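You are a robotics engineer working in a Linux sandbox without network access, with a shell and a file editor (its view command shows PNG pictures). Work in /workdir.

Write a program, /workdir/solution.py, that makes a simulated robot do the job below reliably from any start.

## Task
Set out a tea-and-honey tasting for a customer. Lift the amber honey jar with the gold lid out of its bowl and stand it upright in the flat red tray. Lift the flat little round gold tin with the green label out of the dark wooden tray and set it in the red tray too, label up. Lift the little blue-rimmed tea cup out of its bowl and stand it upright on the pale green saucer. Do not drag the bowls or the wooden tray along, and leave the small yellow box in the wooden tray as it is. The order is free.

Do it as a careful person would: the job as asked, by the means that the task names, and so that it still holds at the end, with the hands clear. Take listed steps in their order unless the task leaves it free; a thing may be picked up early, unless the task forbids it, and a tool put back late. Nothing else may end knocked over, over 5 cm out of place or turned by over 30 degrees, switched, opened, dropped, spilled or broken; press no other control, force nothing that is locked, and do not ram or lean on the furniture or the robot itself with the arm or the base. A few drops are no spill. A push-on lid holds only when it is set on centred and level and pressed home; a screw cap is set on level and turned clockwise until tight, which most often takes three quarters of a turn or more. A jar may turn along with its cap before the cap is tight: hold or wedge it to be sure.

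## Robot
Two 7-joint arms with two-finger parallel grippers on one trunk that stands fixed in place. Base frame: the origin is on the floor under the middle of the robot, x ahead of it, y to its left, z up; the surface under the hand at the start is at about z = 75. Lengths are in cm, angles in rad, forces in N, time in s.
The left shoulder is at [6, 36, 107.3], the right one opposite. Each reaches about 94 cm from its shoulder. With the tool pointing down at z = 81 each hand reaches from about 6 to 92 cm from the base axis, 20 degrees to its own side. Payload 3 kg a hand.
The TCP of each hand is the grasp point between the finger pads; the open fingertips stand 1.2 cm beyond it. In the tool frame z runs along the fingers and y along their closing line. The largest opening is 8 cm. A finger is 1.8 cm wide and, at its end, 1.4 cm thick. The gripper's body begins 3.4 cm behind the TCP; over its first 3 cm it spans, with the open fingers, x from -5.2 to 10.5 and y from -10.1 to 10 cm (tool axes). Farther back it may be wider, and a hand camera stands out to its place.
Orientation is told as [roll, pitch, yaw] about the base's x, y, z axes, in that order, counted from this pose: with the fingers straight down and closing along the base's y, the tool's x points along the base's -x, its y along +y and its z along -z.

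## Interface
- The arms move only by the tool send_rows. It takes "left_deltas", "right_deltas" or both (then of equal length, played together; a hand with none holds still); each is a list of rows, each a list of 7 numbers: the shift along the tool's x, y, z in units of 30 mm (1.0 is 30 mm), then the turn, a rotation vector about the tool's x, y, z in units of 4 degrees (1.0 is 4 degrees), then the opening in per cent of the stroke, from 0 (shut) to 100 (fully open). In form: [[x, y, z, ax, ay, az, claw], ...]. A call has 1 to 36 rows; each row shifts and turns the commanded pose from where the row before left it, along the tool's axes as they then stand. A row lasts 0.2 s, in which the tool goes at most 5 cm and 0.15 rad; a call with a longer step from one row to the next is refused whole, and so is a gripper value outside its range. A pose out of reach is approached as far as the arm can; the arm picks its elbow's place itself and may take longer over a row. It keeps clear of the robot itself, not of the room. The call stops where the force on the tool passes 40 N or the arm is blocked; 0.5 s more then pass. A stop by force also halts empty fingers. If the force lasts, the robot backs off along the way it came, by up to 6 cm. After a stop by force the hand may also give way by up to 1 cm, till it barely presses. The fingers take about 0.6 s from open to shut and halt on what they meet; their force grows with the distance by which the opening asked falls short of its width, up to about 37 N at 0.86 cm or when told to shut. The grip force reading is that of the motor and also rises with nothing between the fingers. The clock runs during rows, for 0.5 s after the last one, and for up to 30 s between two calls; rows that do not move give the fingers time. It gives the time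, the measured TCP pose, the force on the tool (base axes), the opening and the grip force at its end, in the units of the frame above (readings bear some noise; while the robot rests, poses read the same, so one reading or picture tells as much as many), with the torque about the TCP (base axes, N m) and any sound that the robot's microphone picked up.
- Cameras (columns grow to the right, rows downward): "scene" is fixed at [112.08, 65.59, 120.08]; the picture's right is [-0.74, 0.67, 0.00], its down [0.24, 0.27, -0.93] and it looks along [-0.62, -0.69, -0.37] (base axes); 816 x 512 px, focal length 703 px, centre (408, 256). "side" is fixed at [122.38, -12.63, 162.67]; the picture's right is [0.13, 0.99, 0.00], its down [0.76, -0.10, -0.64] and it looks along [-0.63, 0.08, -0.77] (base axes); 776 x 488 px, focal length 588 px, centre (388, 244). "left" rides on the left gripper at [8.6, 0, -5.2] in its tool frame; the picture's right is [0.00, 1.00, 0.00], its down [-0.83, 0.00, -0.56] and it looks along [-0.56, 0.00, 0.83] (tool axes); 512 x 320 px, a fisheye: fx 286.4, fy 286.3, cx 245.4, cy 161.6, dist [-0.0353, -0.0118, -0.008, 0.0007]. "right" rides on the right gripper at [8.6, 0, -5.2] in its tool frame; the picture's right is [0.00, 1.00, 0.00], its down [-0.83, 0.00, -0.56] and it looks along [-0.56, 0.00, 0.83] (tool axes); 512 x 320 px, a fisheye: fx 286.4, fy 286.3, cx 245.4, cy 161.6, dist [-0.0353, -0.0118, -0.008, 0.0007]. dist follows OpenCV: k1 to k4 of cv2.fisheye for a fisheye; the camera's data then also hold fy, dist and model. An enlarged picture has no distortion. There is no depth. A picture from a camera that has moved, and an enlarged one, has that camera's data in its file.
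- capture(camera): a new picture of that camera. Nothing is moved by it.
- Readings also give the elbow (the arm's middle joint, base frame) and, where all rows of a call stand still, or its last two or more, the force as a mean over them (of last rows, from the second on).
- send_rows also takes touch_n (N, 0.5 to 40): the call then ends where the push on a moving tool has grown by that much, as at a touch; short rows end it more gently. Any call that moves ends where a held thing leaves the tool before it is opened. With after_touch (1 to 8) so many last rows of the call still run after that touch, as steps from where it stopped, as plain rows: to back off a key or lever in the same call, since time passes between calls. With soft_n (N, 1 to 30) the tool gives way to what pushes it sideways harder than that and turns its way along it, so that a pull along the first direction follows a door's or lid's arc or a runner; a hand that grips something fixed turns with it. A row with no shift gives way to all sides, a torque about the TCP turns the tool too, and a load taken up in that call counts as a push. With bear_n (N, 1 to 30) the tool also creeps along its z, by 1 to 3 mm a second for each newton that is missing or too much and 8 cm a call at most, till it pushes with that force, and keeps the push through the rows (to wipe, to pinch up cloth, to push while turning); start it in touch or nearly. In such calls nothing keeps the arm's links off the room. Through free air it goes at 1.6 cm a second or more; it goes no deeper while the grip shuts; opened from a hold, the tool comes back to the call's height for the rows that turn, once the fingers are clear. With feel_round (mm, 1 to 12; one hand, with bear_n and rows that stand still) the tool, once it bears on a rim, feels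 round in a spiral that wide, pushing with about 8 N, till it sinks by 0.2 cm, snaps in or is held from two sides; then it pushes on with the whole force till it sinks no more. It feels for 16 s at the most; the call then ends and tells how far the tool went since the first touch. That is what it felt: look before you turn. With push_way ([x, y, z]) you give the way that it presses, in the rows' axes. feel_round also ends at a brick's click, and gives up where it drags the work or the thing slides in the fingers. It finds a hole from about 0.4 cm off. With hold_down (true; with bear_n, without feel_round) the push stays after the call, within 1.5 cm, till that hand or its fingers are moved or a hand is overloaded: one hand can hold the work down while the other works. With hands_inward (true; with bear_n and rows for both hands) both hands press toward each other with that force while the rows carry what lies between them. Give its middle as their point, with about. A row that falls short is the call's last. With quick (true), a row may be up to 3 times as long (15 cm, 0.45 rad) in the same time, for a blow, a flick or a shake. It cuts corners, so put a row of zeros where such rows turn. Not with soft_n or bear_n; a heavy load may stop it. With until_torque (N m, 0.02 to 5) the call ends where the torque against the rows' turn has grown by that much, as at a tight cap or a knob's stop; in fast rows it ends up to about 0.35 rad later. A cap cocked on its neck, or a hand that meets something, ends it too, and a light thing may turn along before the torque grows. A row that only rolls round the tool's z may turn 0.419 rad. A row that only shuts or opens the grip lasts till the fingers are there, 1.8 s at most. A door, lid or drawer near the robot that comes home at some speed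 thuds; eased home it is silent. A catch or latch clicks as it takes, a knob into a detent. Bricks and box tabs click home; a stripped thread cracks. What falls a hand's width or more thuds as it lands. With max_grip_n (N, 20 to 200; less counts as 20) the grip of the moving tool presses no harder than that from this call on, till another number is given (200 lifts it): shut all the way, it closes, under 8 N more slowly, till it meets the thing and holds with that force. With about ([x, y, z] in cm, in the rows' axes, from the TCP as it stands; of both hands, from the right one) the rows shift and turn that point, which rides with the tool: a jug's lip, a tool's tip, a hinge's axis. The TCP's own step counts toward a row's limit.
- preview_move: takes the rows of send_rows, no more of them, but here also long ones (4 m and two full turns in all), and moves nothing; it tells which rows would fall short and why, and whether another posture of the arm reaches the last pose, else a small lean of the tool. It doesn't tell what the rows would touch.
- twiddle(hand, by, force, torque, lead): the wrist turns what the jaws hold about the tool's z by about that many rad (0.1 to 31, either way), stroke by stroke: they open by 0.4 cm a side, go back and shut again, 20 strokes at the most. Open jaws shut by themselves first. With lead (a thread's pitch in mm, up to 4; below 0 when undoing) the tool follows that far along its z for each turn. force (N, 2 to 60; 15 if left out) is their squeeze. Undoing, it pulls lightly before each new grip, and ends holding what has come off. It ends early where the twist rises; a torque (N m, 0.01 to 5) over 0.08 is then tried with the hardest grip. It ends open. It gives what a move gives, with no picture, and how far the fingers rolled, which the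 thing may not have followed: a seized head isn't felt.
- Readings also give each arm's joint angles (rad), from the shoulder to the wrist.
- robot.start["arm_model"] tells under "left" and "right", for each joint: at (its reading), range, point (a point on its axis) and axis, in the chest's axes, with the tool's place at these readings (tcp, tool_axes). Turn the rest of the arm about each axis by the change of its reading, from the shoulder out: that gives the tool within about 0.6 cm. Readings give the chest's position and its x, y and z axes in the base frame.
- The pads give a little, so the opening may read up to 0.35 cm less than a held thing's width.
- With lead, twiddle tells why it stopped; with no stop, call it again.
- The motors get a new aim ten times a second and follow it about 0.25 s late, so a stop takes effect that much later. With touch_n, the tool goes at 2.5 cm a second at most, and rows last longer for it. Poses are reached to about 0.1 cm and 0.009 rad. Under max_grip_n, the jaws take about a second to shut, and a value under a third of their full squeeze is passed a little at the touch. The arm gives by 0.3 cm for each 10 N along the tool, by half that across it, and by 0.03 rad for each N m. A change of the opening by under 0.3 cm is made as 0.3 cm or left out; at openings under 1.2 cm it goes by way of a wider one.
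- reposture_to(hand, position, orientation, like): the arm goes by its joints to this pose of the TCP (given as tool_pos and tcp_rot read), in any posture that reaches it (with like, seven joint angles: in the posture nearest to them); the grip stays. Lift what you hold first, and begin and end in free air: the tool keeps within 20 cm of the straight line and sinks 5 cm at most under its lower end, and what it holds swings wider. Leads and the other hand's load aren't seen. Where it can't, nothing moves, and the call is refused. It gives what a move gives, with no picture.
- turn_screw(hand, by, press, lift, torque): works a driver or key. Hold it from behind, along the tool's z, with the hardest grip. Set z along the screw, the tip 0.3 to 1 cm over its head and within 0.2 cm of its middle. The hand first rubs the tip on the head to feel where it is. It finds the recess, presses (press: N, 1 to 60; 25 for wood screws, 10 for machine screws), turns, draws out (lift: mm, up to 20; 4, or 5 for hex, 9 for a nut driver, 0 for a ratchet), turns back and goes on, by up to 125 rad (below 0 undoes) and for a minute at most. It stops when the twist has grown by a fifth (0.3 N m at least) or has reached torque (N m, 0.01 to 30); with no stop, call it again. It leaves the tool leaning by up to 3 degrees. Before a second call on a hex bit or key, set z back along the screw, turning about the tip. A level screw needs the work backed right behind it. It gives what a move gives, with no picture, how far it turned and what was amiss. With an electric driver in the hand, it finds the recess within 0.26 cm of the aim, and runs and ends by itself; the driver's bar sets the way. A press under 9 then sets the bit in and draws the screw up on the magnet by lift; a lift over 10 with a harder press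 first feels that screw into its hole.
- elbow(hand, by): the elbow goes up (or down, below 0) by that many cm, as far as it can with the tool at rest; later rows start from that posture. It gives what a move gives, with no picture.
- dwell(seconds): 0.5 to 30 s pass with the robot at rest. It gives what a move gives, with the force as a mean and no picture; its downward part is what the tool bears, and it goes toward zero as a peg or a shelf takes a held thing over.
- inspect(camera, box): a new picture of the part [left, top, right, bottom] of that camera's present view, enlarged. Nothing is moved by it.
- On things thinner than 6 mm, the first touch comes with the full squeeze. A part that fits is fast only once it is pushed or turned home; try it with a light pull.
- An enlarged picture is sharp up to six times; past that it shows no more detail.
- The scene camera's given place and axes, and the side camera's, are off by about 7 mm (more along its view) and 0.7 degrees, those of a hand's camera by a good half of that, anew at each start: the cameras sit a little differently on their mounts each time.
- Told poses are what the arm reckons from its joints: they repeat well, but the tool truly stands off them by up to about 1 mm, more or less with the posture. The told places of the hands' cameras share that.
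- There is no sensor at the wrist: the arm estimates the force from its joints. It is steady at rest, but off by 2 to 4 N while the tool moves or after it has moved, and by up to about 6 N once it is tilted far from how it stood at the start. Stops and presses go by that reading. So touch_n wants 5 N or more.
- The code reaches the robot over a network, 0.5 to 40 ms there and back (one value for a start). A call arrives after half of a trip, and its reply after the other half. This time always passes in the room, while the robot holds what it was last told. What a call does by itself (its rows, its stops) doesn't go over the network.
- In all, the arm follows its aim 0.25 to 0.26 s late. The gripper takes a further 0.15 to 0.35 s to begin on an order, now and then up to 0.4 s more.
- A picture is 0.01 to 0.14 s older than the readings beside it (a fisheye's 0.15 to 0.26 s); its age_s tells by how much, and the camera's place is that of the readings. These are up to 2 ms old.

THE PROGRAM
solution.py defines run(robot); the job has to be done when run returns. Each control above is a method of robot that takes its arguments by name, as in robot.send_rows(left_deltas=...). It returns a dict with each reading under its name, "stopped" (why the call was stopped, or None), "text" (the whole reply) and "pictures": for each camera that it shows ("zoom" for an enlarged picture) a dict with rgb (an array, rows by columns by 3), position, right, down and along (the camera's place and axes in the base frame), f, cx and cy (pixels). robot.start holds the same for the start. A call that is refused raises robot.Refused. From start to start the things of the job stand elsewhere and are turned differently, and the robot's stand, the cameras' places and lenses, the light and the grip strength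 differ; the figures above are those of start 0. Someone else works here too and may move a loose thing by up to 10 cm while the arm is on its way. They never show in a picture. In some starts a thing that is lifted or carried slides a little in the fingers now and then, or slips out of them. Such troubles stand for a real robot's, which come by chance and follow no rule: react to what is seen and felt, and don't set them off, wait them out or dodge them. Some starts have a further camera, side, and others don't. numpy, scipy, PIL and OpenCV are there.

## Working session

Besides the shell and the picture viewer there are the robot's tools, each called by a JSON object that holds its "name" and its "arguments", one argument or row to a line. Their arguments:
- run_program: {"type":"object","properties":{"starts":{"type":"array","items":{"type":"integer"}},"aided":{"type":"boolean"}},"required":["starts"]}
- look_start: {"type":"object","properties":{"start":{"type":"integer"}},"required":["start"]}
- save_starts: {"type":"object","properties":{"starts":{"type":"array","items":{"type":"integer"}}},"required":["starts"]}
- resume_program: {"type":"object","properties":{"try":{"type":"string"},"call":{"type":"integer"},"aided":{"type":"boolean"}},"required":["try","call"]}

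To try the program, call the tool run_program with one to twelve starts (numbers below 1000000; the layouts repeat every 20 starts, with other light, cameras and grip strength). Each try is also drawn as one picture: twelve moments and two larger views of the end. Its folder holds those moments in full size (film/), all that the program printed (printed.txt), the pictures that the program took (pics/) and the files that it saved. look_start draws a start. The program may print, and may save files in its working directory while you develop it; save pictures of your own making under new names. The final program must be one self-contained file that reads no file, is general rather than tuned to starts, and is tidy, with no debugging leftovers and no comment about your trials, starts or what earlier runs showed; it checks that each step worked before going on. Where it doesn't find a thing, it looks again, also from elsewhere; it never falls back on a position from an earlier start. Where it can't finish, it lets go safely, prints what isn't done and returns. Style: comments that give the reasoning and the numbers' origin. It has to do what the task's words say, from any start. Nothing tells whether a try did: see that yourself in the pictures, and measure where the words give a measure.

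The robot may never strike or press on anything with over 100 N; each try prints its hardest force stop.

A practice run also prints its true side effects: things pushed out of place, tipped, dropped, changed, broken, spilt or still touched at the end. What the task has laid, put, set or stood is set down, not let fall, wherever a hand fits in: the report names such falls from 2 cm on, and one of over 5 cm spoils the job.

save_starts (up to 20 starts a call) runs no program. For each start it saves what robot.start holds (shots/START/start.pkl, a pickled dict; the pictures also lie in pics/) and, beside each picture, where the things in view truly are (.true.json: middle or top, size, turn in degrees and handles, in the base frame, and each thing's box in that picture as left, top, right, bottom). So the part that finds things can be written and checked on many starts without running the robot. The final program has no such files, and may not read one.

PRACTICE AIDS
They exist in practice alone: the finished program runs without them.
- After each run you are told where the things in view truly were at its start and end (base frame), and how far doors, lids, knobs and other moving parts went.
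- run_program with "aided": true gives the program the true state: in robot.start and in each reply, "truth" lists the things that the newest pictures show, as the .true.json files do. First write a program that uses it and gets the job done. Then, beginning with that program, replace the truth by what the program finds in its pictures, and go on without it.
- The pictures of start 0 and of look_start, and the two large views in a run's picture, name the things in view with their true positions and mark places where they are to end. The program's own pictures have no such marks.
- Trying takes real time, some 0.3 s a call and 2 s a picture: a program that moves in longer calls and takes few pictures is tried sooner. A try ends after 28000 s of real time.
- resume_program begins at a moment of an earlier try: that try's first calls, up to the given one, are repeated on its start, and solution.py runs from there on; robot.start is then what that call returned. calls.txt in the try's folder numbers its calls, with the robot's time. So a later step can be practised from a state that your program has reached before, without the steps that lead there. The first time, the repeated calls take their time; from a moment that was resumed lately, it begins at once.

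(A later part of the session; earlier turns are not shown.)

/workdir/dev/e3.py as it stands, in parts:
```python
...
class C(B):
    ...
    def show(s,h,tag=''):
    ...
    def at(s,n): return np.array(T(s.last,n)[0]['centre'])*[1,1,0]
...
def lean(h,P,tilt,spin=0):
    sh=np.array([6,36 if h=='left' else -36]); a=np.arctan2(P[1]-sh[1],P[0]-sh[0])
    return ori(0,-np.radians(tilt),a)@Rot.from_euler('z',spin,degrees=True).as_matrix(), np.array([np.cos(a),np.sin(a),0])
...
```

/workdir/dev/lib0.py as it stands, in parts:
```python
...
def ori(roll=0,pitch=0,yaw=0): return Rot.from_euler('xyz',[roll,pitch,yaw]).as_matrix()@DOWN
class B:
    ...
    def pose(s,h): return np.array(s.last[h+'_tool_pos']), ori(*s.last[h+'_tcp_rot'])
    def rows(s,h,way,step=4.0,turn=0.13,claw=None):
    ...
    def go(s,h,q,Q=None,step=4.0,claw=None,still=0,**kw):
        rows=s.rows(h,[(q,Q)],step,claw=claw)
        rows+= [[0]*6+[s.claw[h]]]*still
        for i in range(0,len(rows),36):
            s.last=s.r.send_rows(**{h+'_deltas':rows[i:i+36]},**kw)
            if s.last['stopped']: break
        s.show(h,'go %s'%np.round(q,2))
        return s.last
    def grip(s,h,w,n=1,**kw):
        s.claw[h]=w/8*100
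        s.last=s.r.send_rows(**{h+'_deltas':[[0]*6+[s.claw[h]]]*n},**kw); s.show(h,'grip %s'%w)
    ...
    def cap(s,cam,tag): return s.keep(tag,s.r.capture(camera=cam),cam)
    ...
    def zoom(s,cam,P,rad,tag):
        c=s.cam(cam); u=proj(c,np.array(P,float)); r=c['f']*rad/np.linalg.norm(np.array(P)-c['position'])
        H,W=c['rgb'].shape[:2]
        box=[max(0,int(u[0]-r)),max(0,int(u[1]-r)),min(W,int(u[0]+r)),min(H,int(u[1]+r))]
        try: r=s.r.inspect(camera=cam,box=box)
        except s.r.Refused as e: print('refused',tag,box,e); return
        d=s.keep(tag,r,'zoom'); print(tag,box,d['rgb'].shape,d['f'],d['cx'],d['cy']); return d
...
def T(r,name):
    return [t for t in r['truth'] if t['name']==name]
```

View /workdir/runs/004_start4/film.png

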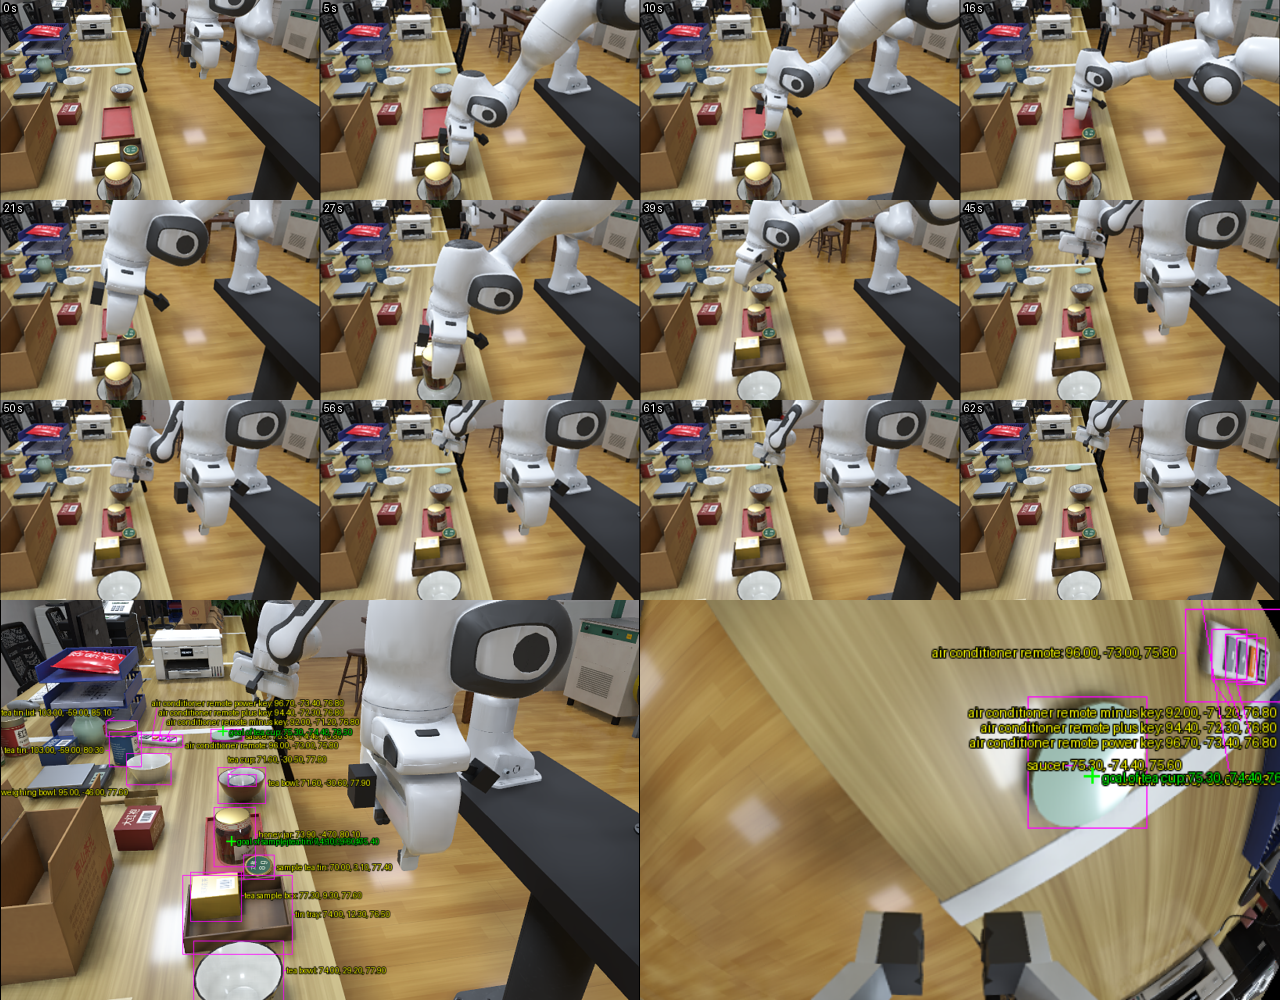

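```bash
cd /workdir; sed -n '1,/^    return ori(0,-np/p' dev/e3.py > dev/lib1.py; cat > dev/e4.py <<'E'
import builtins
LOG=open('log.txt','w')
def print(*a): builtins.print(*a,file=LOG,flush=True)
def run(robot):
    b=C(robot); b.prev={}; b.show('left')
    for h,y in(('left',22),('right',-40)):
        b.go(h,[66,y,104],ori(),claw=0); b.cap(h,'survey_'+h); b.zoom(h,b.pose(h)[0],2.2,'pads0_'+h)
    Q=ori(0,np.radians(-10),0)
    def lost(n,h):
        builtins.print('LOST',n)
        b.held=None
        b.go(h,b.pose(h)[0]*[1,1,0]+100*Z,None,claw=8,still=6)
        c=np.array(T(b.last,n)[0]['centre']); builtins.print(T(b.last,n))
        if c[2]<70: return
        b.go(h,[66,22,104],ori()); b.cap(h,'lost_s_'+n[-3:])
        for k,(dy,yaw) in enumerate(((0,0),(3,-0.9),(-3,0.9))):
            b.go(h,c*[1,1,0]+[-3,dy,94],ori(0,0,yaw)); b.zoom(h,c,8,'lost%d_%s'%(k,n[-3:]))
    n='sample tea tin'
    b.go('left',b.at(n)+[-2,0,92],ori()); b.zoom('left',b.pose('left')[0],2.2,'pads1_left'); b.zoom('left',b.at(n)+78*Z,6,'tin0')
    b.go('left',b.at(n)+85*Z,Q,claw=7);  b.zoom('left',b.at(n)+78*Z,4,'tin1')
    b.go('left',b.at(n)+76.9*Z,Q,step=2); b.held=n; b.grip('left',0)
    b.go('left',b.at(n)+81*Z,Q,step=1.5)
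    g=lambda: b.at('void card tray')+[0,-2.5,0]
    b.go('left',g()+81*Z,lean('left',g(),10)[0],step=2.5)
    if b.last['left_grasp_force']>10 and b.last['left_width']>4: b.cap('left','tinheld'); b.go('left',g()+76.5*Z,None,step=0.4,touch_n=5)
    if b.last['left_grasp_force']>10 and b.last['left_width']>4: b.grip('left',7); b.held=None; b.go('left',g()+94*Z,None)
    else: lost(n,'left')
    n='honey jar'
    b.go('left',b.at(n)+[-2,0,100],ori(),claw=8); b.zoom('left',b.at(n)+84*Z,7,'jar0')
    b.go('left',b.at(n)+93*Z,Q); b.zoom('left',b.at(n)+86*Z,5,'jar1'); b.go('left',b.at(n)+83.7*Z,Q,step=1.5); b.held=n; b.grip('left',0)
    b.go('left',b.at(n)+89.2*Z,Q,step=1.5)
    g=lambda: b.at('void card tray')+[0,5,0]
    p=b.at(n); R=lean('left',g(),10)[0]
    b.last=robot.send_rows(left_deltas=b.rows('left',[(p+[-4.7,-12,89.2],Q),(p+[-4.7,-22,89.2],R),(g()+89.2*Z,R)],step=2.5)); b.show('left','carry')
    if b.last['left_grasp_force']>10 and b.last['left_width']>4: b.cap('left','jarheld'); b.go('left',g()+81.5*Z,None,step=0.4,touch_n=5)
    if b.last['left_grasp_force']>10 and b.last['left_width']>4: b.grip('left',8); b.held=None; b.go('left',g()+95*Z,None)
    else: lost(n,'left')
    b.go('left',g()+[-6,0,100],ori()); b.cap('left','end_left'); b.zoom('left',g()+[0,-3,79],12,'end_leftz')
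    b.go('left',[55,30,100],ori())
    n='tea cup'
    Q,u=lean('right',b.at(n),15)
    b.go('right',b.at(n)+[-2,0,94],ori()); b.zoom('right',b.pose('right')[0],2.2,'pads1_right'); b.zoom('right',b.at(n)+80*Z,6,'cup0')
    b.go('right',b.at(n)+86*Z,Q,claw=1.3); b.zoom('right',b.at(n)+80*Z,5,'cup1')
    b.go('right',b.at(n)+79.5*Z-0.3*u,Q,step=1.5); b.held=n
    b.go('right',b.pose('right')[0]+0.05*Z,Q,claw=3.0,still=4)
    b.go('right',b.at(n)+86*Z,Q,step=1.5); b.cap('right','cupheld')
    g=lambda: b.at('saucer')
    b.go('right',g()+86*Z,lean('right',g(),15)[0],step=2.5); b.cap('right','cupheld2'); b.go('right',g()+82*Z,None,step=1.5); b.cap('right','cupheld3')
    b.go('right',g()+78.3*Z,None,step=0.3,touch_n=5); b.cap('right','cupheld4'); b.grip('right',1.3); b.held=None; b.go('right',b.pose('right')[0]+10*Z,None)
    b.go('right',g()+[-4,0,95],None); b.cap('right','end_right'); b.zoom('right',g()+78*Z,8,'end_rightz')
E
cat dev/lib0.py dev/lib1.py dev/e4.py > solution.py; python3 -m py_compile solution.py
```

```text
(no output)
```

{"name": "run_program", "arguments": {
  "starts": [1,4,6,7,8,9,10,11,12,13,14,15],
  "aided": true
}}

```text
start 1: the program crashed; ended at 27 s after 26 calls; force stops 0; side effects: farm honey is still touched; picture: runs/005_start1/film.png
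truly, at the start (base frame, cm): honey jar middle [74.0, 39.3, 81.6], turned -90.0 degrees; void card tray bed top [74.0, 0.0, 75.4], turned -90.0 degrees; sample tea tin middle [70.0, 22.3, 76.9], turned -90.0 degrees; tea cup middle [71.0, -20.7, 77.8], turned -90.0 degrees; saucer middle [70.6, -54.7, 75.6], turned -80.0 degrees; tea sample box middle [77.3, 22.3, 77.6], turned -90.0 degrees; tea bowl middle [71.0, -20.7, 77.9], turned -90.0 degrees; tin tray middle [74.0, 22.3, 76.5], turned -90.0 degrees; void card tray middle [74.0, 0.0, 75.6], turned -90.0 degrees; weighing bowl middle [95.0, -36.0, 77.6], turned -90.0 degrees
truly, at the end (base frame, cm): honey jar middle [73.9, 39.3, 87.2], turned -90.0 degrees; void card tray bed top [74.1, 0.0, 75.4], turned -90.0 degrees; sample tea tin middle [74.0, -2.5, 76.9], turned -119.0 degrees; tea cup middle [71.0, -20.7, 77.8], turned -90.0 degrees; saucer middle [70.6, -54.7, 75.6], turned -80.0 degrees; tea sample box middle [77.3, 22.3, 77.6], turned -90.0 degrees; tea bowl middle [74.0, 39.3, 77.9], turned -90.0 degrees; tin tray middle [74.0, 22.3, 76.5], turned -90.0 degrees; tea box sleeve middle [92.0, 40.0, 75.1], turned -92.0 degrees; tea box sleeve middle [99.5, 39.6, 75.1], turned -92.0 degrees; open gift box front flap middle [96.2, 17.0, 91.2], turned to 100.0 degrees (shut 0.0, open 170.0); unsealed tea pouch middle [100.0, 53.0, 75.5]; tea bowl middle [71.0, -20.7, 77.9], turned -90.0 degrees; tea box sleeve middle [107.0, 39.2, 75.1], turned -90.0 degrees; open gift box middle [103.0, 17.0, 81.5], turned -90.0 degrees; weighing bowl middle [95.0, -36.0, 77.6], turned -90.0 degrees
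truly, parts that move: open gift box front flap turns from 0 (shut) to 170 (open) degrees: 100 at the start, 100 to 100 on the way, 100 at the end; air conditioner remote minus key slides from 0 (shut) to 2 (open) mm: -0 at the start, -0 to -0 on the way, -0 at the end; open gift box rear flap turns from 0 (shut) to 170 (open) degrees: 100 at the start, 100 to 100 on the way, 100 at the end
Traceback (most recent call last):
  File "solution.py", line 112, in run
    p=b.at(n); R=lean('left',g(),10)[0]
                             ~^^
  File "solution.py", line 111, in <lambda>
    g=lambda: b.at('void card tray')+[0,5,0]
              ~~~~^^^^^^^^^^^^^^^^^^
  File "solution.py", line 75, in at
    def at(s,n): return np.array(T(s.last,n)[0]['centre'])*[1,1,0]
                                 ~~~~~~~~~~~^^^
IndexError: list index out of range

start 4: the program crashed; ended at 29 s after 26 calls; force stops 0; side effects: farm honey is still touched; picture: runs/005_start4/film.png
truly, at the start (base frame, cm): honey jar middle [74.0, 29.3, 81.6], turned -90.0 degrees; void card tray bed top [74.0, -10.0, 75.4], turned -90.0 degrees; sample tea tin middle [70.0, 12.3, 76.9], turned -90.0 degrees; tea cup middle [71.0, -30.7, 77.8], turned -90.0 degrees; saucer middle [69.4, -67.7, 75.6], turned -7.0 degrees; tea sample box middle [77.3, 12.3, 77.6], turned -90.0 degrees; tea bowl middle [71.0, -30.7, 77.9], turned -90.0 degrees; tin tray middle [74.0, 12.3, 76.5], turned -90.0 degrees; void card tray middle [74.0, -10.0, 75.6], turned -90.0 degrees; tea bowl middle [74.0, 29.3, 77.9], turned -90.0 degrees
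truly, at the end (base frame, cm): honey jar middle [73.9, 29.3, 87.2], turned -90.0 degrees; void card tray bed top [74.0, -10.0, 75.4], turned -90.0 degrees; sample tea tin middle [73.7, -12.4, 76.9], turned -126.0 degrees; tea cup middle [71.0, -30.7, 77.8], turned -90.0 degrees; saucer middle [69.4, -67.7, 75.6], turned -7.0 degrees; tea sample box middle [77.3, 12.3, 77.6], turned -90.0 degrees; tea bowl middle [74.0, 29.3, 77.9], turned -90.0 degrees; tin tray middle [74.0, 12.3, 76.5], turned -90.0 degrees; tea box sleeve middle [92.0, 30.0, 75.1], turned -92.0 degrees; tea bowl middle [71.0, -30.7, 77.9], turned -90.0 degrees; tea box sleeve middle [99.5, 29.6, 75.1], turned -92.0 degrees; open gift box front flap middle [96.2, 7.0, 91.2], turned to 100.0 degrees (shut 0.0, open 170.0); unsealed tea pouch middle [100.0, 43.0, 75.5]; tea box sleeve middle [107.0, 29.2, 75.1], turned -90.0 degrees; open gift box middle [103.0, 7.0, 81.5], turned -90.0 degrees; unsealed tea pouch middle [101.0, 55.0, 75.5]
truly, parts that move: open gift box front flap turns from 0 (shut) to 170 (open) degrees: 100 at the start, 100 to 100 on the way, 100 at the end; open gift box rear flap turns from 0 (shut) to 170 (open) degrees: 100 at the start, 100 to 100 on the way, 100 at the end
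Traceback (most recent call last):
  File "solution.py", line 112, in run
    p=b.at(n); R=lean('left',g(),10)[0]
                             ~^^
  File "solution.py", line 111, in <lambda>
    g=lambda: b.at('void card tray')+[0,5,0]
              ~~~~^^^^^^^^^^^^^^^^^^
  File "solution.py", line 75, in at
    def at(s,n): return np.array(T(s.last,n)[0]['centre'])*[1,1,0]
                                 ~~~~~~~~~~~^^^
IndexError: list index out of range

start 6: the program crashed; ended at 27 s after 26 calls; force stops 0; side effects: farm honey is still touched; picture: runs/005_start6/film.png
truly, at the start (base frame, cm): honey jar middle [74.0, 39.3, 81.6], turned -90.0 degrees; void card tray bed top [74.0, 0.0, 75.4], turned -90.0 degrees; sample tea tin middle [70.0, 22.3, 76.9], turned -90.0 degrees; tea cup middle [71.0, -20.7, 77.8], turned -90.0 degrees; saucer middle [66.9, -42.8, 75.6], turned 170.0 degrees; tea sample box middle [77.3, 22.3, 77.6], turned -90.0 degrees; tin tray middle [74.0, 22.3, 76.5], turned -90.0 degrees; tea bowl middle [74.0, 39.3, 77.9], turned -90.0 degrees; open gift box front flap middle [96.2, 17.0, 91.2], turned to 100.0 degrees (shut 0.0, open 170.0); tea bowl middle [71.0, -20.7, 77.9], turned -90.0 degrees; void card tray middle [74.0, 0.0, 75.6], turned -90.0 degrees; tea box sleeve middle [92.0, 40.0, 75.1], turned -92.0 degrees
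truly, at the end (base frame, cm): honey jar middle [73.9, 39.2, 87.0], turned -90.0 degrees; void card tray bed top [74.0, 0.0, 75.4], turned -90.0 degrees; sample tea tin middle [74.0, -2.5, 76.9], turned -119.0 degrees; tea cup middle [71.0, -20.7, 77.8], turned -90.0 degrees; saucer middle [66.9, -42.8, 75.6], turned 170.0 degrees; tea sample box middle [77.3, 22.3, 77.6], turned -90.0 degrees; tea bowl middle [74.0, 39.3, 77.9], turned -90.0 degrees; tin tray middle [74.0, 22.3, 76.5], turned -90.0 degrees; tea box sleeve middle [92.0, 40.0, 75.1], turned -92.0 degrees; tea box sleeve middle [99.5, 39.6, 75.1], turned -92.0 degrees; open gift box front flap middle [96.2, 17.0, 91.2], turned to 100.0 degrees (shut 0.0, open 170.0); unsealed tea pouch middle [100.0, 53.0, 75.5]; tea bowl middle [71.0, -20.7, 77.9], turned -90.0 degrees; tea box sleeve middle [107.0, 39.2, 75.1], turned -90.0 degrees; open gift box middle [103.0, 17.0, 81.5], turned -90.0 degrees; weighing bowl middle [95.0, -36.0, 77.6], turned -90.0 degrees
truly, parts that move: open gift box front flap turns from 0 (shut) to 170 (open) degrees: 100 at the start, 100 to 100 on the way, 100 at the end; air conditioner remote minus key slides from 0 (shut) to 2 (open) mm: -0 at the start, -0 to -0 on the way, -0 at the end; open gift box rear flap turns from 0 (shut) to 170 (open) degrees: 100 at the start, 100 to 100 on the way, 100 at the end
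Traceback (most recent call last):
  File "solution.py", line 112, in run
    p=b.at(n); R=lean('left',g(),10)[0]
                             ~^^
  File "solution.py", line 111, in <lambda>
    g=lambda: b.at('void card tray')+[0,5,0]
              ~~~~^^^^^^^^^^^^^^^^^^
  File "solution.py", line 75, in at
    def at(s,n): return np.array(T(s.last,n)[0]['centre'])*[1,1,0]
                                 ~~~~~~~~~~~^^^
IndexError: list index out of range

start 7: the program crashed; ended at 27 s after 26 calls; force stops 0; side effects: farm honey is still touched; picture: runs/005_start7/film.png
truly, at the start (base frame, cm): honey jar middle [79.0, 39.3, 81.6], turned -90.0 degrees; void card tray bed top [79.0, 0.0, 75.4], turned -90.0 degrees; sample tea tin middle [75.0, 22.3, 76.9], turned -90.0 degrees; tea cup middle [76.0, -20.7, 77.8], turned -90.0 degrees; saucer middle [82.4, -57.4, 75.6], turned 129.0 degrees; tea sample box middle [82.3, 22.3, 77.6], turned -90.0 degrees; tin tray middle [79.0, 22.3, 76.5], turned -90.0 degrees; tea bowl middle [79.0, 39.3, 77.9], turned -90.0 degrees; void card tray middle [79.0, 0.0, 75.6], turned -90.0 degrees; tea bowl middle [76.0, -20.7, 77.9], turned -90.0 degrees; open gift box front flap middle [101.2, 17.0, 91.2], turned to 100.0 degrees (shut 0.0, open 170.0)
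truly, at the end (base frame, cm): honey jar middle [79.1, 39.2, 87.1], turned -90.0 degrees; void card tray bed top [79.1, 0.0, 75.4], turned -90.0 degrees; sample tea tin middle [79.0, -2.5, 76.9], turned -118.0 degrees; tea cup middle [76.0, -20.7, 77.8], turned -90.0 degrees; saucer middle [82.4, -57.4, 75.6], turned 129.0 degrees; tea sample box middle [82.3, 22.3, 77.6], turned -90.0 degrees; tea bowl middle [79.0, 39.2, 77.9], turned -90.0 degrees; tin tray middle [79.0, 22.3, 76.5], turned -90.0 degrees; tea box sleeve middle [97.0, 40.0, 75.1], turned -92.0 degrees; tea box sleeve middle [104.5, 39.6, 75.1], turned -92.0 degrees; open gift box front flap middle [101.2, 17.0, 91.2], turned to 100.0 degrees (shut 0.0, open 170.0); unsealed tea pouch middle [105.0, 53.0, 75.5]; tea bowl middle [76.0, -20.7, 77.9], turned -90.0 degrees; tea box sleeve middle [112.0, 39.2, 75.1], turned -90.0 degrees; open gift box middle [108.0, 17.0, 81.5], turned -90.0 degrees; unsealed tea pouch middle [106.0, 65.0, 75.5]
truly, parts that move: open gift box front flap turns from 0 (shut) to 170 (open) degrees: 100 at the start, 100 to 100 on the way, 100 at the end; open gift box rear flap turns from 0 (shut) to 170 (open) degrees: 100 at the start, 100 to 100 on the way, 100 at the end
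Traceback (most recent call last):
  File "solution.py", line 112, in run
    p=b.at(n); R=lean('left',g(),10)[0]
                             ~^^
  File "solution.py", line 111, in <lambda>
    g=lambda: b.at('void card tray')+[0,5,0]
              ~~~~^^^^^^^^^^^^^^^^^^
  File "solution.py", line 75, in at
    def at(s,n): return np.array(T(s.last,n)[0]['centre'])*[1,1,0]
                                 ~~~~~~~~~~~^^^
IndexError: list index out of range

start 8: the program crashed; ended at 27 s after 26 calls; force stops 0; side effects: farm honey is still touched; picture: runs/005_start8/film.png
truly, at the start (base frame, cm): honey jar middle [74.0, 29.4, 81.6], turned -90.0 degrees; void card tray bed top [74.0, -10.0, 75.4], turned -90.0 degrees; sample tea tin middle [70.0, 12.3, 76.9], turned -90.0 degrees; tea cup middle [71.0, -30.6, 77.8], turned -90.0 degrees; saucer middle [73.5, -52.7, 75.6], turned 99.0 degrees; tea sample box middle [77.3, 12.3, 77.6], turned -90.0 degrees; tea bowl middle [71.0, -30.6, 77.9], turned -90.0 degrees; tin tray middle [74.0, 12.3, 76.5], turned -90.0 degrees; tea bowl middle [74.0, 29.4, 77.9], turned -90.0 degrees; open gift box front flap middle [96.2, 7.0, 91.2], turned to 100.0 degrees (shut 0.0, open 170.0); void card tray middle [74.0, -10.0, 75.6], turned -90.0 degrees; tea box sleeve middle [92.0, 30.0, 75.1], turned -92.0 degrees; tea carton middle [93.0, -16.0, 77.5], turned -97.0 degrees
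truly, at the end (base frame, cm): honey jar middle [74.0, 29.4, 87.1], turned -90.0 degrees; void card tray bed top [74.0, -10.0, 75.4], turned -90.0 degrees; sample tea tin middle [73.8, -12.3, 76.9], turned -126.0 degrees; tea cup middle [71.0, -30.6, 77.8], turned -90.0 degrees; saucer middle [73.5, -52.7, 75.6], turned 99.0 degrees; tea sample box middle [77.3, 12.4, 77.6], turned -90.0 degrees; tea bowl middle [74.0, 29.3, 77.9], turned -90.0 degrees; tin tray middle [74.0, 12.4, 76.5], turned -90.0 degrees; tea box sleeve middle [92.0, 30.0, 75.1], turned -92.0 degrees; tea bowl middle [71.0, -30.6, 77.9], turned -90.0 degrees; tea box sleeve middle [99.5, 29.6, 75.1], turned -92.0 degrees; open gift box front flap middle [96.2, 7.0, 91.2], turned to 100.0 degrees (shut 0.0, open 170.0); unsealed tea pouch middle [100.0, 43.0, 75.5]; tea box sleeve middle [107.0, 29.2, 75.1], turned -90.0 degrees; open gift box middle [103.0, 7.0, 81.5], turned -90.0 degrees; unsealed tea pouch middle [101.0, 55.0, 75.5]
truly, parts that move: open gift box front flap turns from 0 (shut) to 170 (open) degrees: 100 at the start, 100 to 100 on the way, 100 at the end; open gift box rear flap turns from 0 (shut) to 170 (open) degrees: 100 at the start, 100 to 100 on the way, 100 at the end
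Traceback (most recent call last):
  File "solution.py", line 112, in run
    p=b.at(n); R=lean('left',g(),10)[0]
                             ~^^
  File "solution.py", line 111, in <lambda>
    g=lambda: b.at('void card tray')+[0,5,0]
              ~~~~^^^^^^^^^^^^^^^^^^
  File "solution.py", line 75, in at
    def at(s,n): return np.array(T(s.last,n)[0]['centre'])*[1,1,0]
                                 ~~~~~~~~~~~^^^
IndexError: list index out of range

start 9: the program crashed; ended at 27 s after 26 calls; force stops 0; side effects: farm honey is still touched; picture: runs/005_start9/film.png
truly, at the start (base frame, cm): honey jar middle [74.0, 34.3, 81.6], turned -90.0 degrees; void card tray bed top [74.0, -5.0, 75.4], turned -90.0 degrees; sample tea tin middle [70.0, 17.3, 76.9], turned -90.0 degrees; tea cup middle [71.0, -25.7, 77.8], turned -90.0 degrees; saucer middle [76.5, -51.4, 75.6], turned -101.0 degrees; tea sample box middle [77.3, 17.3, 77.6], turned -90.0 degrees; tin tray middle [74.0, 17.3, 76.5], turned -90.0 degrees; tea bowl middle [74.0, 34.3, 77.9], turned -90.0 degrees; tea bowl middle [71.0, -25.7, 77.9], turned -90.0 degrees; void card tray middle [74.0, -5.0, 75.6], turned -90.0 degrees; open gift box front flap middle [96.2, 12.0, 91.2], turned to 100.0 degrees (shut 0.0, open 170.0); tea box sleeve middle [92.0, 35.0, 75.1], turned -92.0 degrees
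truly, at the end (base frame, cm): honey jar middle [73.9, 34.3, 87.2], turned -90.0 degrees; void card tray bed top [74.1, -5.0, 75.4], turned -90.0 degrees; sample tea tin middle [74.1, -7.4, 76.9], turned -123.0 degrees; tea cup middle [71.0, -25.7, 77.8], turned -90.0 degrees; saucer middle [76.5, -51.4, 75.6], turned -101.0 degrees; tea sample box middle [77.3, 17.3, 77.6], turned -90.0 degrees; tea bowl middle [74.0, 34.3, 77.9], turned -90.0 degrees; tin tray middle [74.0, 17.3, 76.5], turned -90.0 degrees; tea box sleeve middle [92.0, 35.0, 75.1], turned -92.0 degrees; tea box sleeve middle [99.5, 34.6, 75.1], turned -92.0 degrees; tea bowl middle [71.0, -25.7, 77.9], turned -90.0 degrees; open gift box front flap middle [96.2, 12.0, 91.2], turned to 100.0 degrees (shut 0.0, open 170.0); unsealed tea pouch middle [100.0, 48.0, 75.5]; tea box sleeve middle [107.0, 34.2, 75.1], turned -90.0 degrees; open gift box middle [103.0, 12.0, 81.5], turned -90.0 degrees; weighing bowl middle [95.0, -41.0, 77.6], turned -90.0 degrees
truly, parts that move: open gift box front flap turns from 0 (shut) to 170 (open) degrees: 100 at the start, 100 to 100 on the way, 100 at the end; open gift box rear flap turns from 0 (shut) to 170 (open) degrees: 100 at the start, 100 to 100 on the way, 100 at the end
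Traceback (most recent call last):
  File "solution.py", line 112, in run
    p=b.at(n); R=lean('left',g(),10)[0]
                             ~^^
  File "solution.py", line 111, in <lambda>
    g=lambda: b.at('void card tray')+[0,5,0]
              ~~~~^^^^^^^^^^^^^^^^^^
  File "solution.py", line 75, in at
    def at(s,n): return np.array(T(s.last,n)[0]['centre'])*[1,1,0]
                                 ~~~~~~~~~~~^^^
IndexError: list index out of range

start 10: the program crashed; ended at 26 s after 26 calls; force stops 0; side effects: farm honey is still touched; picture: runs/005_start10/film.png
truly, at the start (base frame, cm): honey jar middle [74.0, 39.3, 81.6], turned -90.0 degrees; void card tray bed top [74.0, 0.0, 75.4], turned -90.0 degrees; sample tea tin middle [70.0, 22.3, 76.9], turned -90.0 degrees; tea cup middle [71.0, -20.7, 77.8], turned -90.0 degrees; saucer middle [69.2, -49.2, 75.6], turned -171.0 degrees; tea sample box middle [77.3, 22.3, 77.6], turned -90.0 degrees; tin tray middle [74.0, 22.3, 76.5], turned -90.0 degrees; tea bowl middle [74.0, 39.3, 77.9], turned -90.0 degrees; open gift box front flap middle [96.2, 17.0, 91.2], turned to 100.0 degrees (shut 0.0, open 170.0); tea bowl middle [71.0, -20.7, 77.9], turned -90.0 degrees; void card tray middle [74.0, 0.0, 75.6], turned -90.0 degrees; tea box sleeve middle [92.0, 40.0, 75.1], turned -92.0 degrees
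truly, at the end (base frame, cm): honey jar middle [73.9, 39.3, 87.2], turned -90.0 degrees; void card tray bed top [74.0, 0.0, 75.4], turned -90.0 degrees; sample tea tin middle [74.3, -3.6, 76.9], turned -138.0 degrees; tea cup middle [71.0, -20.7, 77.8], turned -90.0 degrees; saucer middle [69.2, -49.2, 75.6], turned -171.0 degrees; tea sample box middle [77.3, 22.3, 77.6], turned -90.0 degrees; tea bowl middle [74.0, 39.3, 77.9], turned -90.0 degrees; tin tray middle [74.0, 22.3, 76.5], turned -90.0 degrees; tea box sleeve middle [92.0, 40.0, 75.1], turned -92.0 degrees; tea box sleeve middle [99.5, 39.6, 75.1], turned -92.0 degrees; open gift box front flap middle [96.2, 17.0, 91.2], turned to 100.0 degrees (shut 0.0, open 170.0); unsealed tea pouch middle [100.0, 53.0, 75.5]; tea bowl middle [71.0, -20.7, 77.9], turned -90.0 degrees; tea box sleeve middle [107.0, 39.2, 75.1], turned -90.0 degrees; open gift box middle [103.0, 17.0, 81.5], turned -90.0 degrees; weighing bowl middle [95.0, -36.0, 77.6], turned -90.0 degrees
truly, parts that move: open gift box front flap turns from 0 (shut) to 170 (open) degrees: 100 at the start, 100 to 100 on the way, 100 at the end; air conditioner remote minus key slides from 0 (shut) to 2 (open) mm: -0 at the start, -0 to -0 on the way, -0 at the end; open gift box rear flap turns from 0 (shut) to 170 (open) degrees: 100 at the start, 100 to 100 on the way, 100 at the end
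Traceback (most recent call last):
  File "solution.py", line 112, in run
    p=b.at(n); R=lean('left',g(),10)[0]
                             ~^^
  File "solution.py", line 111, in <lambda>
    g=lambda: b.at('void card tray')+[0,5,0]
              ~~~~^^^^^^^^^^^^^^^^^^
  File "solution.py", line 75, in at
    def at(s,n): return np.array(T(s.last,n)[0]['centre'])*[1,1,0]
                                 ~~~~~~~~~~~^^^
IndexError: list index out of range

start 11: the program crashed; ended at 31 s after 26 calls; force stops 0; side effects: farm honey is still touched; picture: runs/005_start11/film.png
truly, at the start (base frame, cm): honey jar middle [74.0, 34.3, 81.6], turned -90.0 degrees; void card tray bed top [74.0, -5.0, 75.4], turned -90.0 degrees; sample tea tin middle [70.0, 17.3, 76.9], turned -90.0 degrees; tea cup middle [71.0, -25.7, 77.8], turned -90.0 degrees; saucer middle [72.2, -50.4, 75.6], turned -45.0 degrees; tea sample box middle [77.3, 17.3, 77.6], turned -90.0 degrees; tea bowl middle [71.0, -25.7, 77.9], turned -90.0 degrees; void card tray middle [74.0, -5.0, 75.6], turned -90.0 degrees
truly, at the end (base frame, cm): honey jar middle [74.0, 34.2, 87.1], turned -90.0 degrees; void card tray bed top [74.1, -5.0, 75.4], turned -90.0 degrees; sample tea tin middle [74.1, -7.6, 76.9], turned -123.0 degrees; tea cup middle [71.0, -25.7, 77.8], turned -90.0 degrees; saucer middle [72.2, -50.4, 75.6], turned -45.0 degrees; tea sample box middle [77.3, 17.3, 77.6], turned -90.0 degrees; tea bowl middle [74.0, 34.3, 77.9], turned -90.0 degrees; tin tray middle [74.0, 17.3, 76.5], turned -90.0 degrees; tea box sleeve middle [92.0, 35.0, 75.1], turned -92.0 degrees; tea box sleeve middle [99.5, 34.6, 75.1], turned -92.0 degrees; tea bowl middle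 [71.0, -25.7, 77.9], turned -90.0 degrees; open gift box front flap middle [96.2, 12.0, 91.2], turned to 100.0 degrees (shut 0.0, open 170.0); unsealed tea pouch middle [100.0, 48.0, 75.5]; tea box sleeve middle [107.0, 34.2, 75.1], turned -90.0 degrees; open gift box middle [103.0, 12.0, 81.5], turned -90.0 degrees; weighing bowl middle [95.0, -41.0, 77.6], turned -90.0 degrees
truly, parts that move: open gift box front flap turns from 0 (shut) to 170 (open) degrees: 100 at the start, 100 to 100 on the way, 100 at the end; open gift box rear flap turns from 0 (shut) to 170 (open) degrees: 100 at the start, 100 to 100 on the way, 100 at the end
Traceback (most recent call last):
  File "solution.py", line 112, in run
    p=b.at(n); R=lean('left',g(),10)[0]
                             ~^^
  File "solution.py", line 111, in <lambda>
    g=lambda: b.at('void card tray')+[0,5,0]
              ~~~~^^^^^^^^^^^^^^^^^^
  File "solution.py", line 75, in at
    def at(s,n): return np.array(T(s.last,n)[0]['centre'])*[1,1,0]
                                 ~~~~~~~~~~~^^^
IndexError: list index out of range

start 12: the program crashed; ended at 31 s after 31 calls; force stops 1, the hardest at 44 N; side effects: farm honey is still touched; farm puck was dragged, not carried; picture: runs/005_start12/film.png
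truly, at the start (base frame, cm): honey jar middle [74.0, 34.4, 81.6], turned -90.0 degrees; void card tray bed top [74.0, -5.0, 75.4], turned -90.0 degrees; sample tea tin middle [70.0, 17.3, 76.9], turned -90.0 degrees; tea cup middle [71.0, -25.6, 77.8], turned -90.0 degrees; saucer middle [71.4, -60.3, 75.6], turned -74.0 degrees; tea sample box middle [77.3, 17.3, 77.6], turned -90.0 degrees; tea bowl middle [71.0, -25.6, 77.9], turned -90.0 degrees; tin tray middle [74.0, 17.3, 76.5], turned -90.0 degrees; tea bowl middle [74.0, 34.4, 77.9], turned -90.0 degrees; void card tray middle [74.0, -5.0, 75.6], turned -90.0 degrees
truly, at the end (base frame, cm): honey jar middle [73.9, 34.4, 87.1], turned -90.0 degrees; void card tray bed top [74.0, -5.0, 75.4], turned -90.0 degrees; sample tea tin middle [69.3, 13.8, 76.9], turned -82.0 degrees; tea cup middle [71.0, -25.6, 77.8], turned -90.0 degrees; saucer middle [71.4, -60.3, 75.6], turned -74.0 degrees; tea sample box middle [77.3, 17.3, 77.6], turned -90.0 degrees; tea bowl middle [74.0, 34.4, 77.9], turned -90.0 degrees; tin tray middle [74.0, 17.3, 76.5], turned -90.0 degrees; tea box sleeve middle [92.0, 35.0, 75.1], turned -92.0 degrees; tea box sleeve middle [99.5, 34.6, 75.1], turned -92.0 degrees; tea bowl middle [71.0, -25.6, 77.9], turned -90.0 degrees; open gift box front flap middle [96.2, 12.0, 91.2], turned to 100.0 degrees (shut 0.0, open 170.0); unsealed tea pouch middle [100.0, 48.0, 75.5]; tea box sleeve middle [107.0, 34.2, 75.1], turned -90.0 degrees; open gift box middle [103.0, 12.0, 81.5], turned -90.0 degrees; weighing bowl middle [95.0, -41.0, 77.6], turned -90.0 degrees
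truly, parts that move: open gift box front flap turns from 0 (shut) to 170 (open) degrees: 100 at the start, 100 to 100 on the way, 100 at the end; open gift box rear flap turns from 0 (shut) to 170 (open) degrees: 100 at the start, 100 to 100 on the way, 100 at the end
LOST sample tea tin
[{'name': 'sample tea tin', 'centre': [69.3, 13.8, 76.9], 'size': [5.2, 5.2, 3.0], 'yaw': -82.0, 'tilt': 0, 'foot_top_z': [75.4, 78.4]}]
Traceback (most recent call last):
  File "solution.py", line 112, in run
    p=b.at(n); R=lean('left',g(),10)[0]
                             ~^^
  File "solution.py", line 111, in <lambda>
    g=lambda: b.at('void card tray')+[0,5,0]
              ~~~~^^^^^^^^^^^^^^^^^^
  File "solution.py", line 75, in at
    def at(s,n): return np.array(T(s.last,n)[0]['centre'])*[1,1,0]
                                 ~~~~~~~~~~~^^^
IndexError: list index out of range

start 13: the program crashed; ended at 27 s after 26 calls; force stops 0; side effects: farm honey is still touched; picture: runs/005_start13/film.png
truly, at the start (base frame, cm): honey jar middle [74.0, 29.3, 81.6], turned -90.0 degrees; void card tray bed top [74.0, -10.0, 75.4], turned -90.0 degrees; sample tea tin middle [70.0, 12.3, 76.9], turned -90.0 degrees; tea cup middle [71.0, -30.7, 77.8], turned -90.0 degrees; saucer middle [74.5, -59.4, 75.6], turned 35.0 degrees; tea sample box middle [77.3, 12.3, 77.6], turned -90.0 degrees; tea bowl middle [71.0, -30.7, 77.9], turned -90.0 degrees; tea bowl middle [74.0, 29.3, 77.9], turned -90.0 degrees; tin tray middle [74.0, 12.3, 76.5], turned -90.0 degrees; open gift box front flap middle [96.2, 7.0, 91.2], turned to 100.0 degrees (shut 0.0, open 170.0); void card tray middle [74.0, -10.0, 75.6], turned -90.0 degrees
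truly, at the end (base frame, cm): honey jar middle [73.9, 29.3, 87.1], turned -90.0 degrees; void card tray bed top [74.0, -10.0, 75.4], turned -90.0 degrees; sample tea tin middle [73.8, -12.4, 76.9], turned -125.0 degrees; tea cup middle [71.0, -30.7, 77.8], turned -90.0 degrees; saucer middle [74.5, -59.4, 75.6], turned 35.0 degrees; tea sample box middle [77.3, 12.3, 77.6], turned -90.0 degrees; tea bowl middle [74.0, 29.3, 77.9], turned -90.0 degrees; tin tray middle [74.0, 12.3, 76.5], turned -90.0 degrees; tea box sleeve middle [92.0, 30.0, 75.1], turned -92.0 degrees; tea bowl middle [71.0, -30.7, 77.9], turned -90.0 degrees; tea box sleeve middle [99.5, 29.6, 75.1], turned -92.0 degrees; open gift box front flap middle [96.2, 7.0, 91.2], turned to 100.0 degrees (shut 0.0, open 170.0); unsealed tea pouch middle [100.0, 43.0, 75.5]; tea box sleeve middle [107.0, 29.2, 75.1], turned -90.0 degrees; open gift box middle [103.0, 7.0, 81.5], turned -90.0 degrees; unsealed tea pouch middle [101.0, 55.0, 75.5]
truly, parts that move: open gift box front flap turns from 0 (shut) to 170 (open) degrees: 100 at the start, 100 to 100 on the way, 100 at the end; open gift box rear flap turns from 0 (shut) to 170 (open) degrees: 100 at the start, 100 to 100 on the way, 100 at the end
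Traceback (most recent call last):
  File "solution.py", line 112, in run
    p=b.at(n); R=lean('left',g(),10)[0]
                             ~^^
  File "solution.py", line 111, in <lambda>
    g=lambda: b.at('void card tray')+[0,5,0]
              ~~~~^^^^^^^^^^^^^^^^^^
  File "solution.py", line 75, in at
    def at(s,n): return np.array(T(s.last,n)[0]['centre'])*[1,1,0]
                                 ~~~~~~~~~~~^^^
IndexError: list index out of range

start 14: the program crashed; ended at 30 s after 26 calls; force stops 0; side effects: farm honey is still touched; picture: runs/005_start14/film.png
truly, at the start (base frame, cm): honey jar middle [74.0, 39.4, 81.6], turned -90.0 degrees; void card tray bed top [74.0, 0.0, 75.4], turned -90.0 degrees; sample tea tin middle [70.0, 22.3, 76.9], turned -90.0 degrees; tea cup middle [71.0, -20.6, 77.8], turned -90.0 degrees; saucer middle [76.4, -56.7, 75.6], turned -72.0 degrees; tea sample box middle [77.3, 22.3, 77.6], turned -90.0 degrees; tea bowl middle [71.0, -20.6, 77.9], turned -90.0 degrees; void card tray middle [74.0, 0.0, 75.6], turned -90.0 degrees
truly, at the end (base frame, cm): honey jar middle [73.9, 39.4, 87.2], turned -90.0 degrees; void card tray bed top [74.0, 0.0, 75.4], turned -90.0 degrees; sample tea tin middle [74.0, -2.6, 76.9], turned -119.0 degrees; tea cup middle [71.0, -20.6, 77.8], turned -90.0 degrees; saucer middle [76.4, -56.7, 75.6], turned -72.0 degrees; tea sample box middle [77.3, 22.3, 77.6], turned -90.0 degrees; tea bowl middle [74.0, 39.4, 77.9], turned -90.0 degrees; tin tray middle [74.0, 22.3, 76.5], turned -90.0 degrees; tea box sleeve middle [92.0, 40.0, 75.1], turned -92.0 degrees; tea box sleeve middle [99.5, 39.6, 75.1], turned -92.0 degrees; open gift box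 front flap middle [96.2, 17.0, 91.2], turned to 100.0 degrees (shut 0.0, open 170.0); unsealed tea pouch middle [100.0, 53.0, 75.5]; tea bowl middle [71.0, -20.6, 77.9], turned -90.0 degrees; tea box sleeve middle [107.0, 39.2, 75.1], turned -90.0 degrees; open gift box middle [103.0, 17.0, 81.5], turned -90.0 degrees; weighing bowl middle [95.0, -36.0, 77.6], turned -90.0 degrees
truly, parts that move: open gift box front flap turns from 0 (shut) to 170 (open) degrees: 100 at the start, 100 to 100 on the way, 100 at the end; air conditioner remote minus key slides from 0 (shut) to 2 (open) mm: -0 at the start, -0 to -0 on the way, -0 at the end; open gift box rear flap turns from 0 (shut) to 170 (open) degrees: 100 at the start, 100 to 100 on the way, 100 at the end
Traceback (most recent call last):
  File "solution.py", line 112, in run
    p=b.at(n); R=lean('left',g(),10)[0]
                             ~^^
  File "solution.py", line 111, in <lambda>
    g=lambda: b.at('void card tray')+[0,5,0]
              ~~~~^^^^^^^^^^^^^^^^^^
  File "solution.py", line 75, in at
    def at(s,n): return np.array(T(s.last,n)[0]['centre'])*[1,1,0]
                                 ~~~~~~~~~~~^^^
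IndexError: list index out of range

start 15: the program crashed; ended at 27 s after 26 calls; force stops 0; side effects: farm honey is still touched; picture: runs/005_start15/film.png
truly, at the start (base frame, cm): honey jar middle [74.0, 34.3, 81.6], turned -90.0 degrees; void card tray bed top [74.0, -5.0, 75.4], turned -90.0 degrees; sample tea tin middle [70.0, 17.3, 76.9], turned -90.0 degrees; tea cup middle [71.0, -25.7, 77.8], turned -90.0 degrees; saucer middle [73.0, -56.9, 75.6], turned 28.0 degrees; tea sample box middle [77.3, 17.3, 77.6], turned -90.0 degrees; tea bowl middle [74.0, 34.3, 77.9], turned -90.0 degrees; tin tray middle [74.0, 17.3, 76.5], turned -90.0 degrees; tea bowl middle [71.0, -25.7, 77.9], turned -90.0 degrees; open gift box front flap middle [96.2, 12.0, 91.2], turned to 100.0 degrees (shut 0.0, open 170.0); tea box sleeve middle [92.0, 35.0, 75.1], turned -92.0 degrees; void card tray middle [74.0, -5.0, 75.6], turned -90.0 degrees
truly, at the end (base frame, cm): honey jar middle [73.9, 34.4, 87.1], turned -89.0 degrees; void card tray bed top [74.0, -5.0, 75.4], turned -90.0 degrees; sample tea tin middle [74.0, -7.4, 76.9], turned -122.0 degrees; tea cup middle [71.0, -25.7, 77.8], turned -90.0 degrees; saucer middle [73.0, -56.9, 75.6], turned 28.0 degrees; tea sample box middle [77.3, 17.3, 77.6], turned -90.0 degrees; tea bowl middle [74.0, 34.3, 77.9], turned -90.0 degrees; tin tray middle [74.0, 17.3, 76.5], turned -90.0 degrees; tea box sleeve middle [92.0, 35.0, 75.1], turned -92.0 degrees; tea box sleeve middle [99.5, 34.6, 75.1], turned -92.0 degrees; tea bowl middle [71.0, -25.7, 77.9], turned -90.0 degrees; open gift box front flap middle [96.2, 12.0, 91.2], turned to 100.0 degrees (shut 0.0, open 170.0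); unsealed tea pouch middle [100.0, 48.0, 75.5]; tea box sleeve middle [107.0, 34.2, 75.1], turned -90.0 degrees; open gift box middle [103.0, 12.0, 81.5], turned -90.0 degrees; weighing bowl middle [95.0, -41.0, 77.6], turned -90.0 degrees
truly, parts that move: open gift box front flap turns from 0 (shut) to 170 (open) degrees: 100 at the start, 100 to 100 on the way, 100 at the end; open gift box rear flap turns from 0 (shut) to 170 (open) degrees: 100 at the start, 100 to 100 on the way, 100 at the end
Traceback (most recent call last):
  File "solution.py", line 112, in run
    p=b.at(n); R=lean('left',g(),10)[0]
                             ~^^
  File "solution.py", line 111, in <lambda>
    g=lambda: b.at('void card tray')+[0,5,0]
              ~~~~^^^^^^^^^^^^^^^^^^
  File "solution.py", line 75, in at
    def at(s,n): return np.array(T(s.last,n)[0]['centre'])*[1,1,0]
                                 ~~~~~~~~~~~^^^
IndexError: list index out of range
```

```bash
cd /workdir; cat > dev/lg.sh <<'E'
#!/bin/bash
sed 's/STOP stopped in row/STOP/; s/: the force on the tool changed.*//' $1 | awk '/^      held/{printf "%s", $0; next}{printf "\n%s", $0}' | tr -s ' ' | cut -c1-${2:-260}
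E
chmod +x dev/lg.sh; dev/lg.sh runs/005_start12/log.txt 400 | sed -n 11,19p; dev/lg.sh runs/005_start10/log.txt | sed -n 12,19p;  dev/lg.sh runs/005_start4/log.txt | sed -n 13,16p
sed -i "s/    def at(s,n): return .*/    def at(s,n): return s.prev[n][:3]*[1,1,0]/" dev/lib1.py
sed -i "s/^    b=C(robot); b.prev={}; b.show('left')/    b=C(robot); b.prev={'void card tray':np.r_[T(robot.start,'void card tray bed')[0]['top'][:2],75.6,0]}; b.show('left')/; s/81\*Z/82.3*Z/g" dev/e4.py
cat dev/lib0.py dev/lib1.py dev/e4.py > solution.py
```

```text
tin1 [163, 67, 325, 228] (512, 512, 3) 840.4 260.5 302.8
go [70. 17.3 76.9] l t 7.0 [70.44, 16.96, 79.57] F [-1.7, -1.7, 4.8] w 6.97 g 0.2 STOP 5 (left hand): the force on the tool passed its limit at 44 N (the readings are from after the stop); the commanded pose is now the measured one ['stops so far: 1, the hardest at 44 N']
 MOVED sample tea tin [70. 17.3 76.9 0. ] -> [69.6 14.1 76.9 0. ] -85.0
grip 0 l t 8.5 [70.49, 17.08, 79.76] F [0.6, -1.1, 6.3] w 0.0 g 22.0 ['stops so far: 1, the hardest at 44 N'] held sample tea tin [-0.8 -2.5 -2.9] tilt 0
go [69.7 14.6 81. ] l t 9.4 [69.63, 14.66, 80.72] F [-0.5, -2.3, -0.6] w 0.0 g 21.7 ['stops so far: 1, the hardest at 44 N'] held sample tea tin [-0.3 -0.9 -3.8] tilt 0
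go [74. -7.5 81. ] l t 11.9 [74.01, -7.54, 81.07] F [-1.0, -1.4, -0.3] w 0.0 g 21.8 ['stops so far: 1, the hardest at 44 N'] held sample tea tin [-4.7 21.3 -4.2] tilt 0
go [ 74.01 -7.54 100. ] l t 14.6 [73.97, -7.55, 99.93] F [-1.1, -2.9, -0.1] w 7.96 g 0.0 ['stops so far: 1, the hardest at 44 N']
go [ 66 22 104] l t 16.7 [65.88, 22.0, 103.92] F [0.3, -3.5, 0.4] w 7.96 g 0.0 ['stops so far: 1, the hardest at 44 N']
go [66.3 13.8 94. ] l t 18.0 [66.34, 13.92, 93.99] F [-1.8, -1.9, 0.9] w 7.96 g 0.0 ['stops so far: 1, the hardest at 44 N']
go [70. 22.3 76.9] l t 7.4 [70.1, 22.24, 76.94] F [1.3, 1.1, 1.4] w 6.97 g 0.2 
grip 0 l t 9.0 [70.03, 22.32, 76.88] F [0.7, 0.5, 0.3] w 5.0 g 21.5 held sample tea tin [-0. -0. 0.1] tilt 0
go [70. 22.3 81. ] l t 10.1 [70.01, 22.29, 80.98] F [0.5, -1.0, 0.4] w 5.0 g 21.2 held sample tea tin [-0. 0. 0.1] tilt 0
go [74. -2.5 81. ] l t 12.8 [73.95, -2.45, 80.95] F [1.6, 1.4, -3.6] w 5.0 g 22.3 held sample tea tin [-0. 0.1 0.1] tilt 0
go [74. -2.5 76.5] l t 14.9 [73.92, -2.54, 78.77] F [2.5, -0.3, -1.5] w 5.0 g 22.0 STOP 8 (left hand) held sample tea tin [-0. 0. 0.1] tilt 0
grip 7 l t 16.0 [73.97, -2.53, 78.8] F [1.8, 0.2, -0.6] w 7.0 g 0.0 held sample tea tin [ 0.3 -1.1 -1.9] tilt 0
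go [74. -2.5 94. ] l t 17.3 [73.94, -2.48, 93.98] F [1.5, -0.2, -2.1] w 7.0 g 0.1 
go [ 72. 39.3 100. ] l t 20.0 [72.18, 39.33, 99.93] F [0.1, -0.7, -0.1] w 8.0 g 0.0 
grip 0 l t 9.4 [70.11, 12.36, 76.89] F [-0.1, 2.2, 0.4] w 4.99 g 23.7 held sample tea tin [-0.1 -0.1 0.2] tilt 0
go [70. 12.3 81. ] l t 10.6 [70.01, 12.26, 80.99] F [1.3, 0.1, 0.2] w 4.99 g 24.4 held sample tea tin [-0.1 -0.1 0.2] tilt 0
go [ 74. -12.5 81. ] l t 14.0 [74.13, -12.43, 81.13] F [0.5, 0.4, -0.8] w 4.99 g 23.7 held sample tea tin [-0.1 0. 0.2] tilt 0
go [ 74. -12.5 76.5] l t 17.7 [73.73, -12.47, 76.78] F [1.1, 1.6, 0.0] w 4.99 g 24.2 held sample tea tin [-0. 0.1 0.2] tilt 0
```

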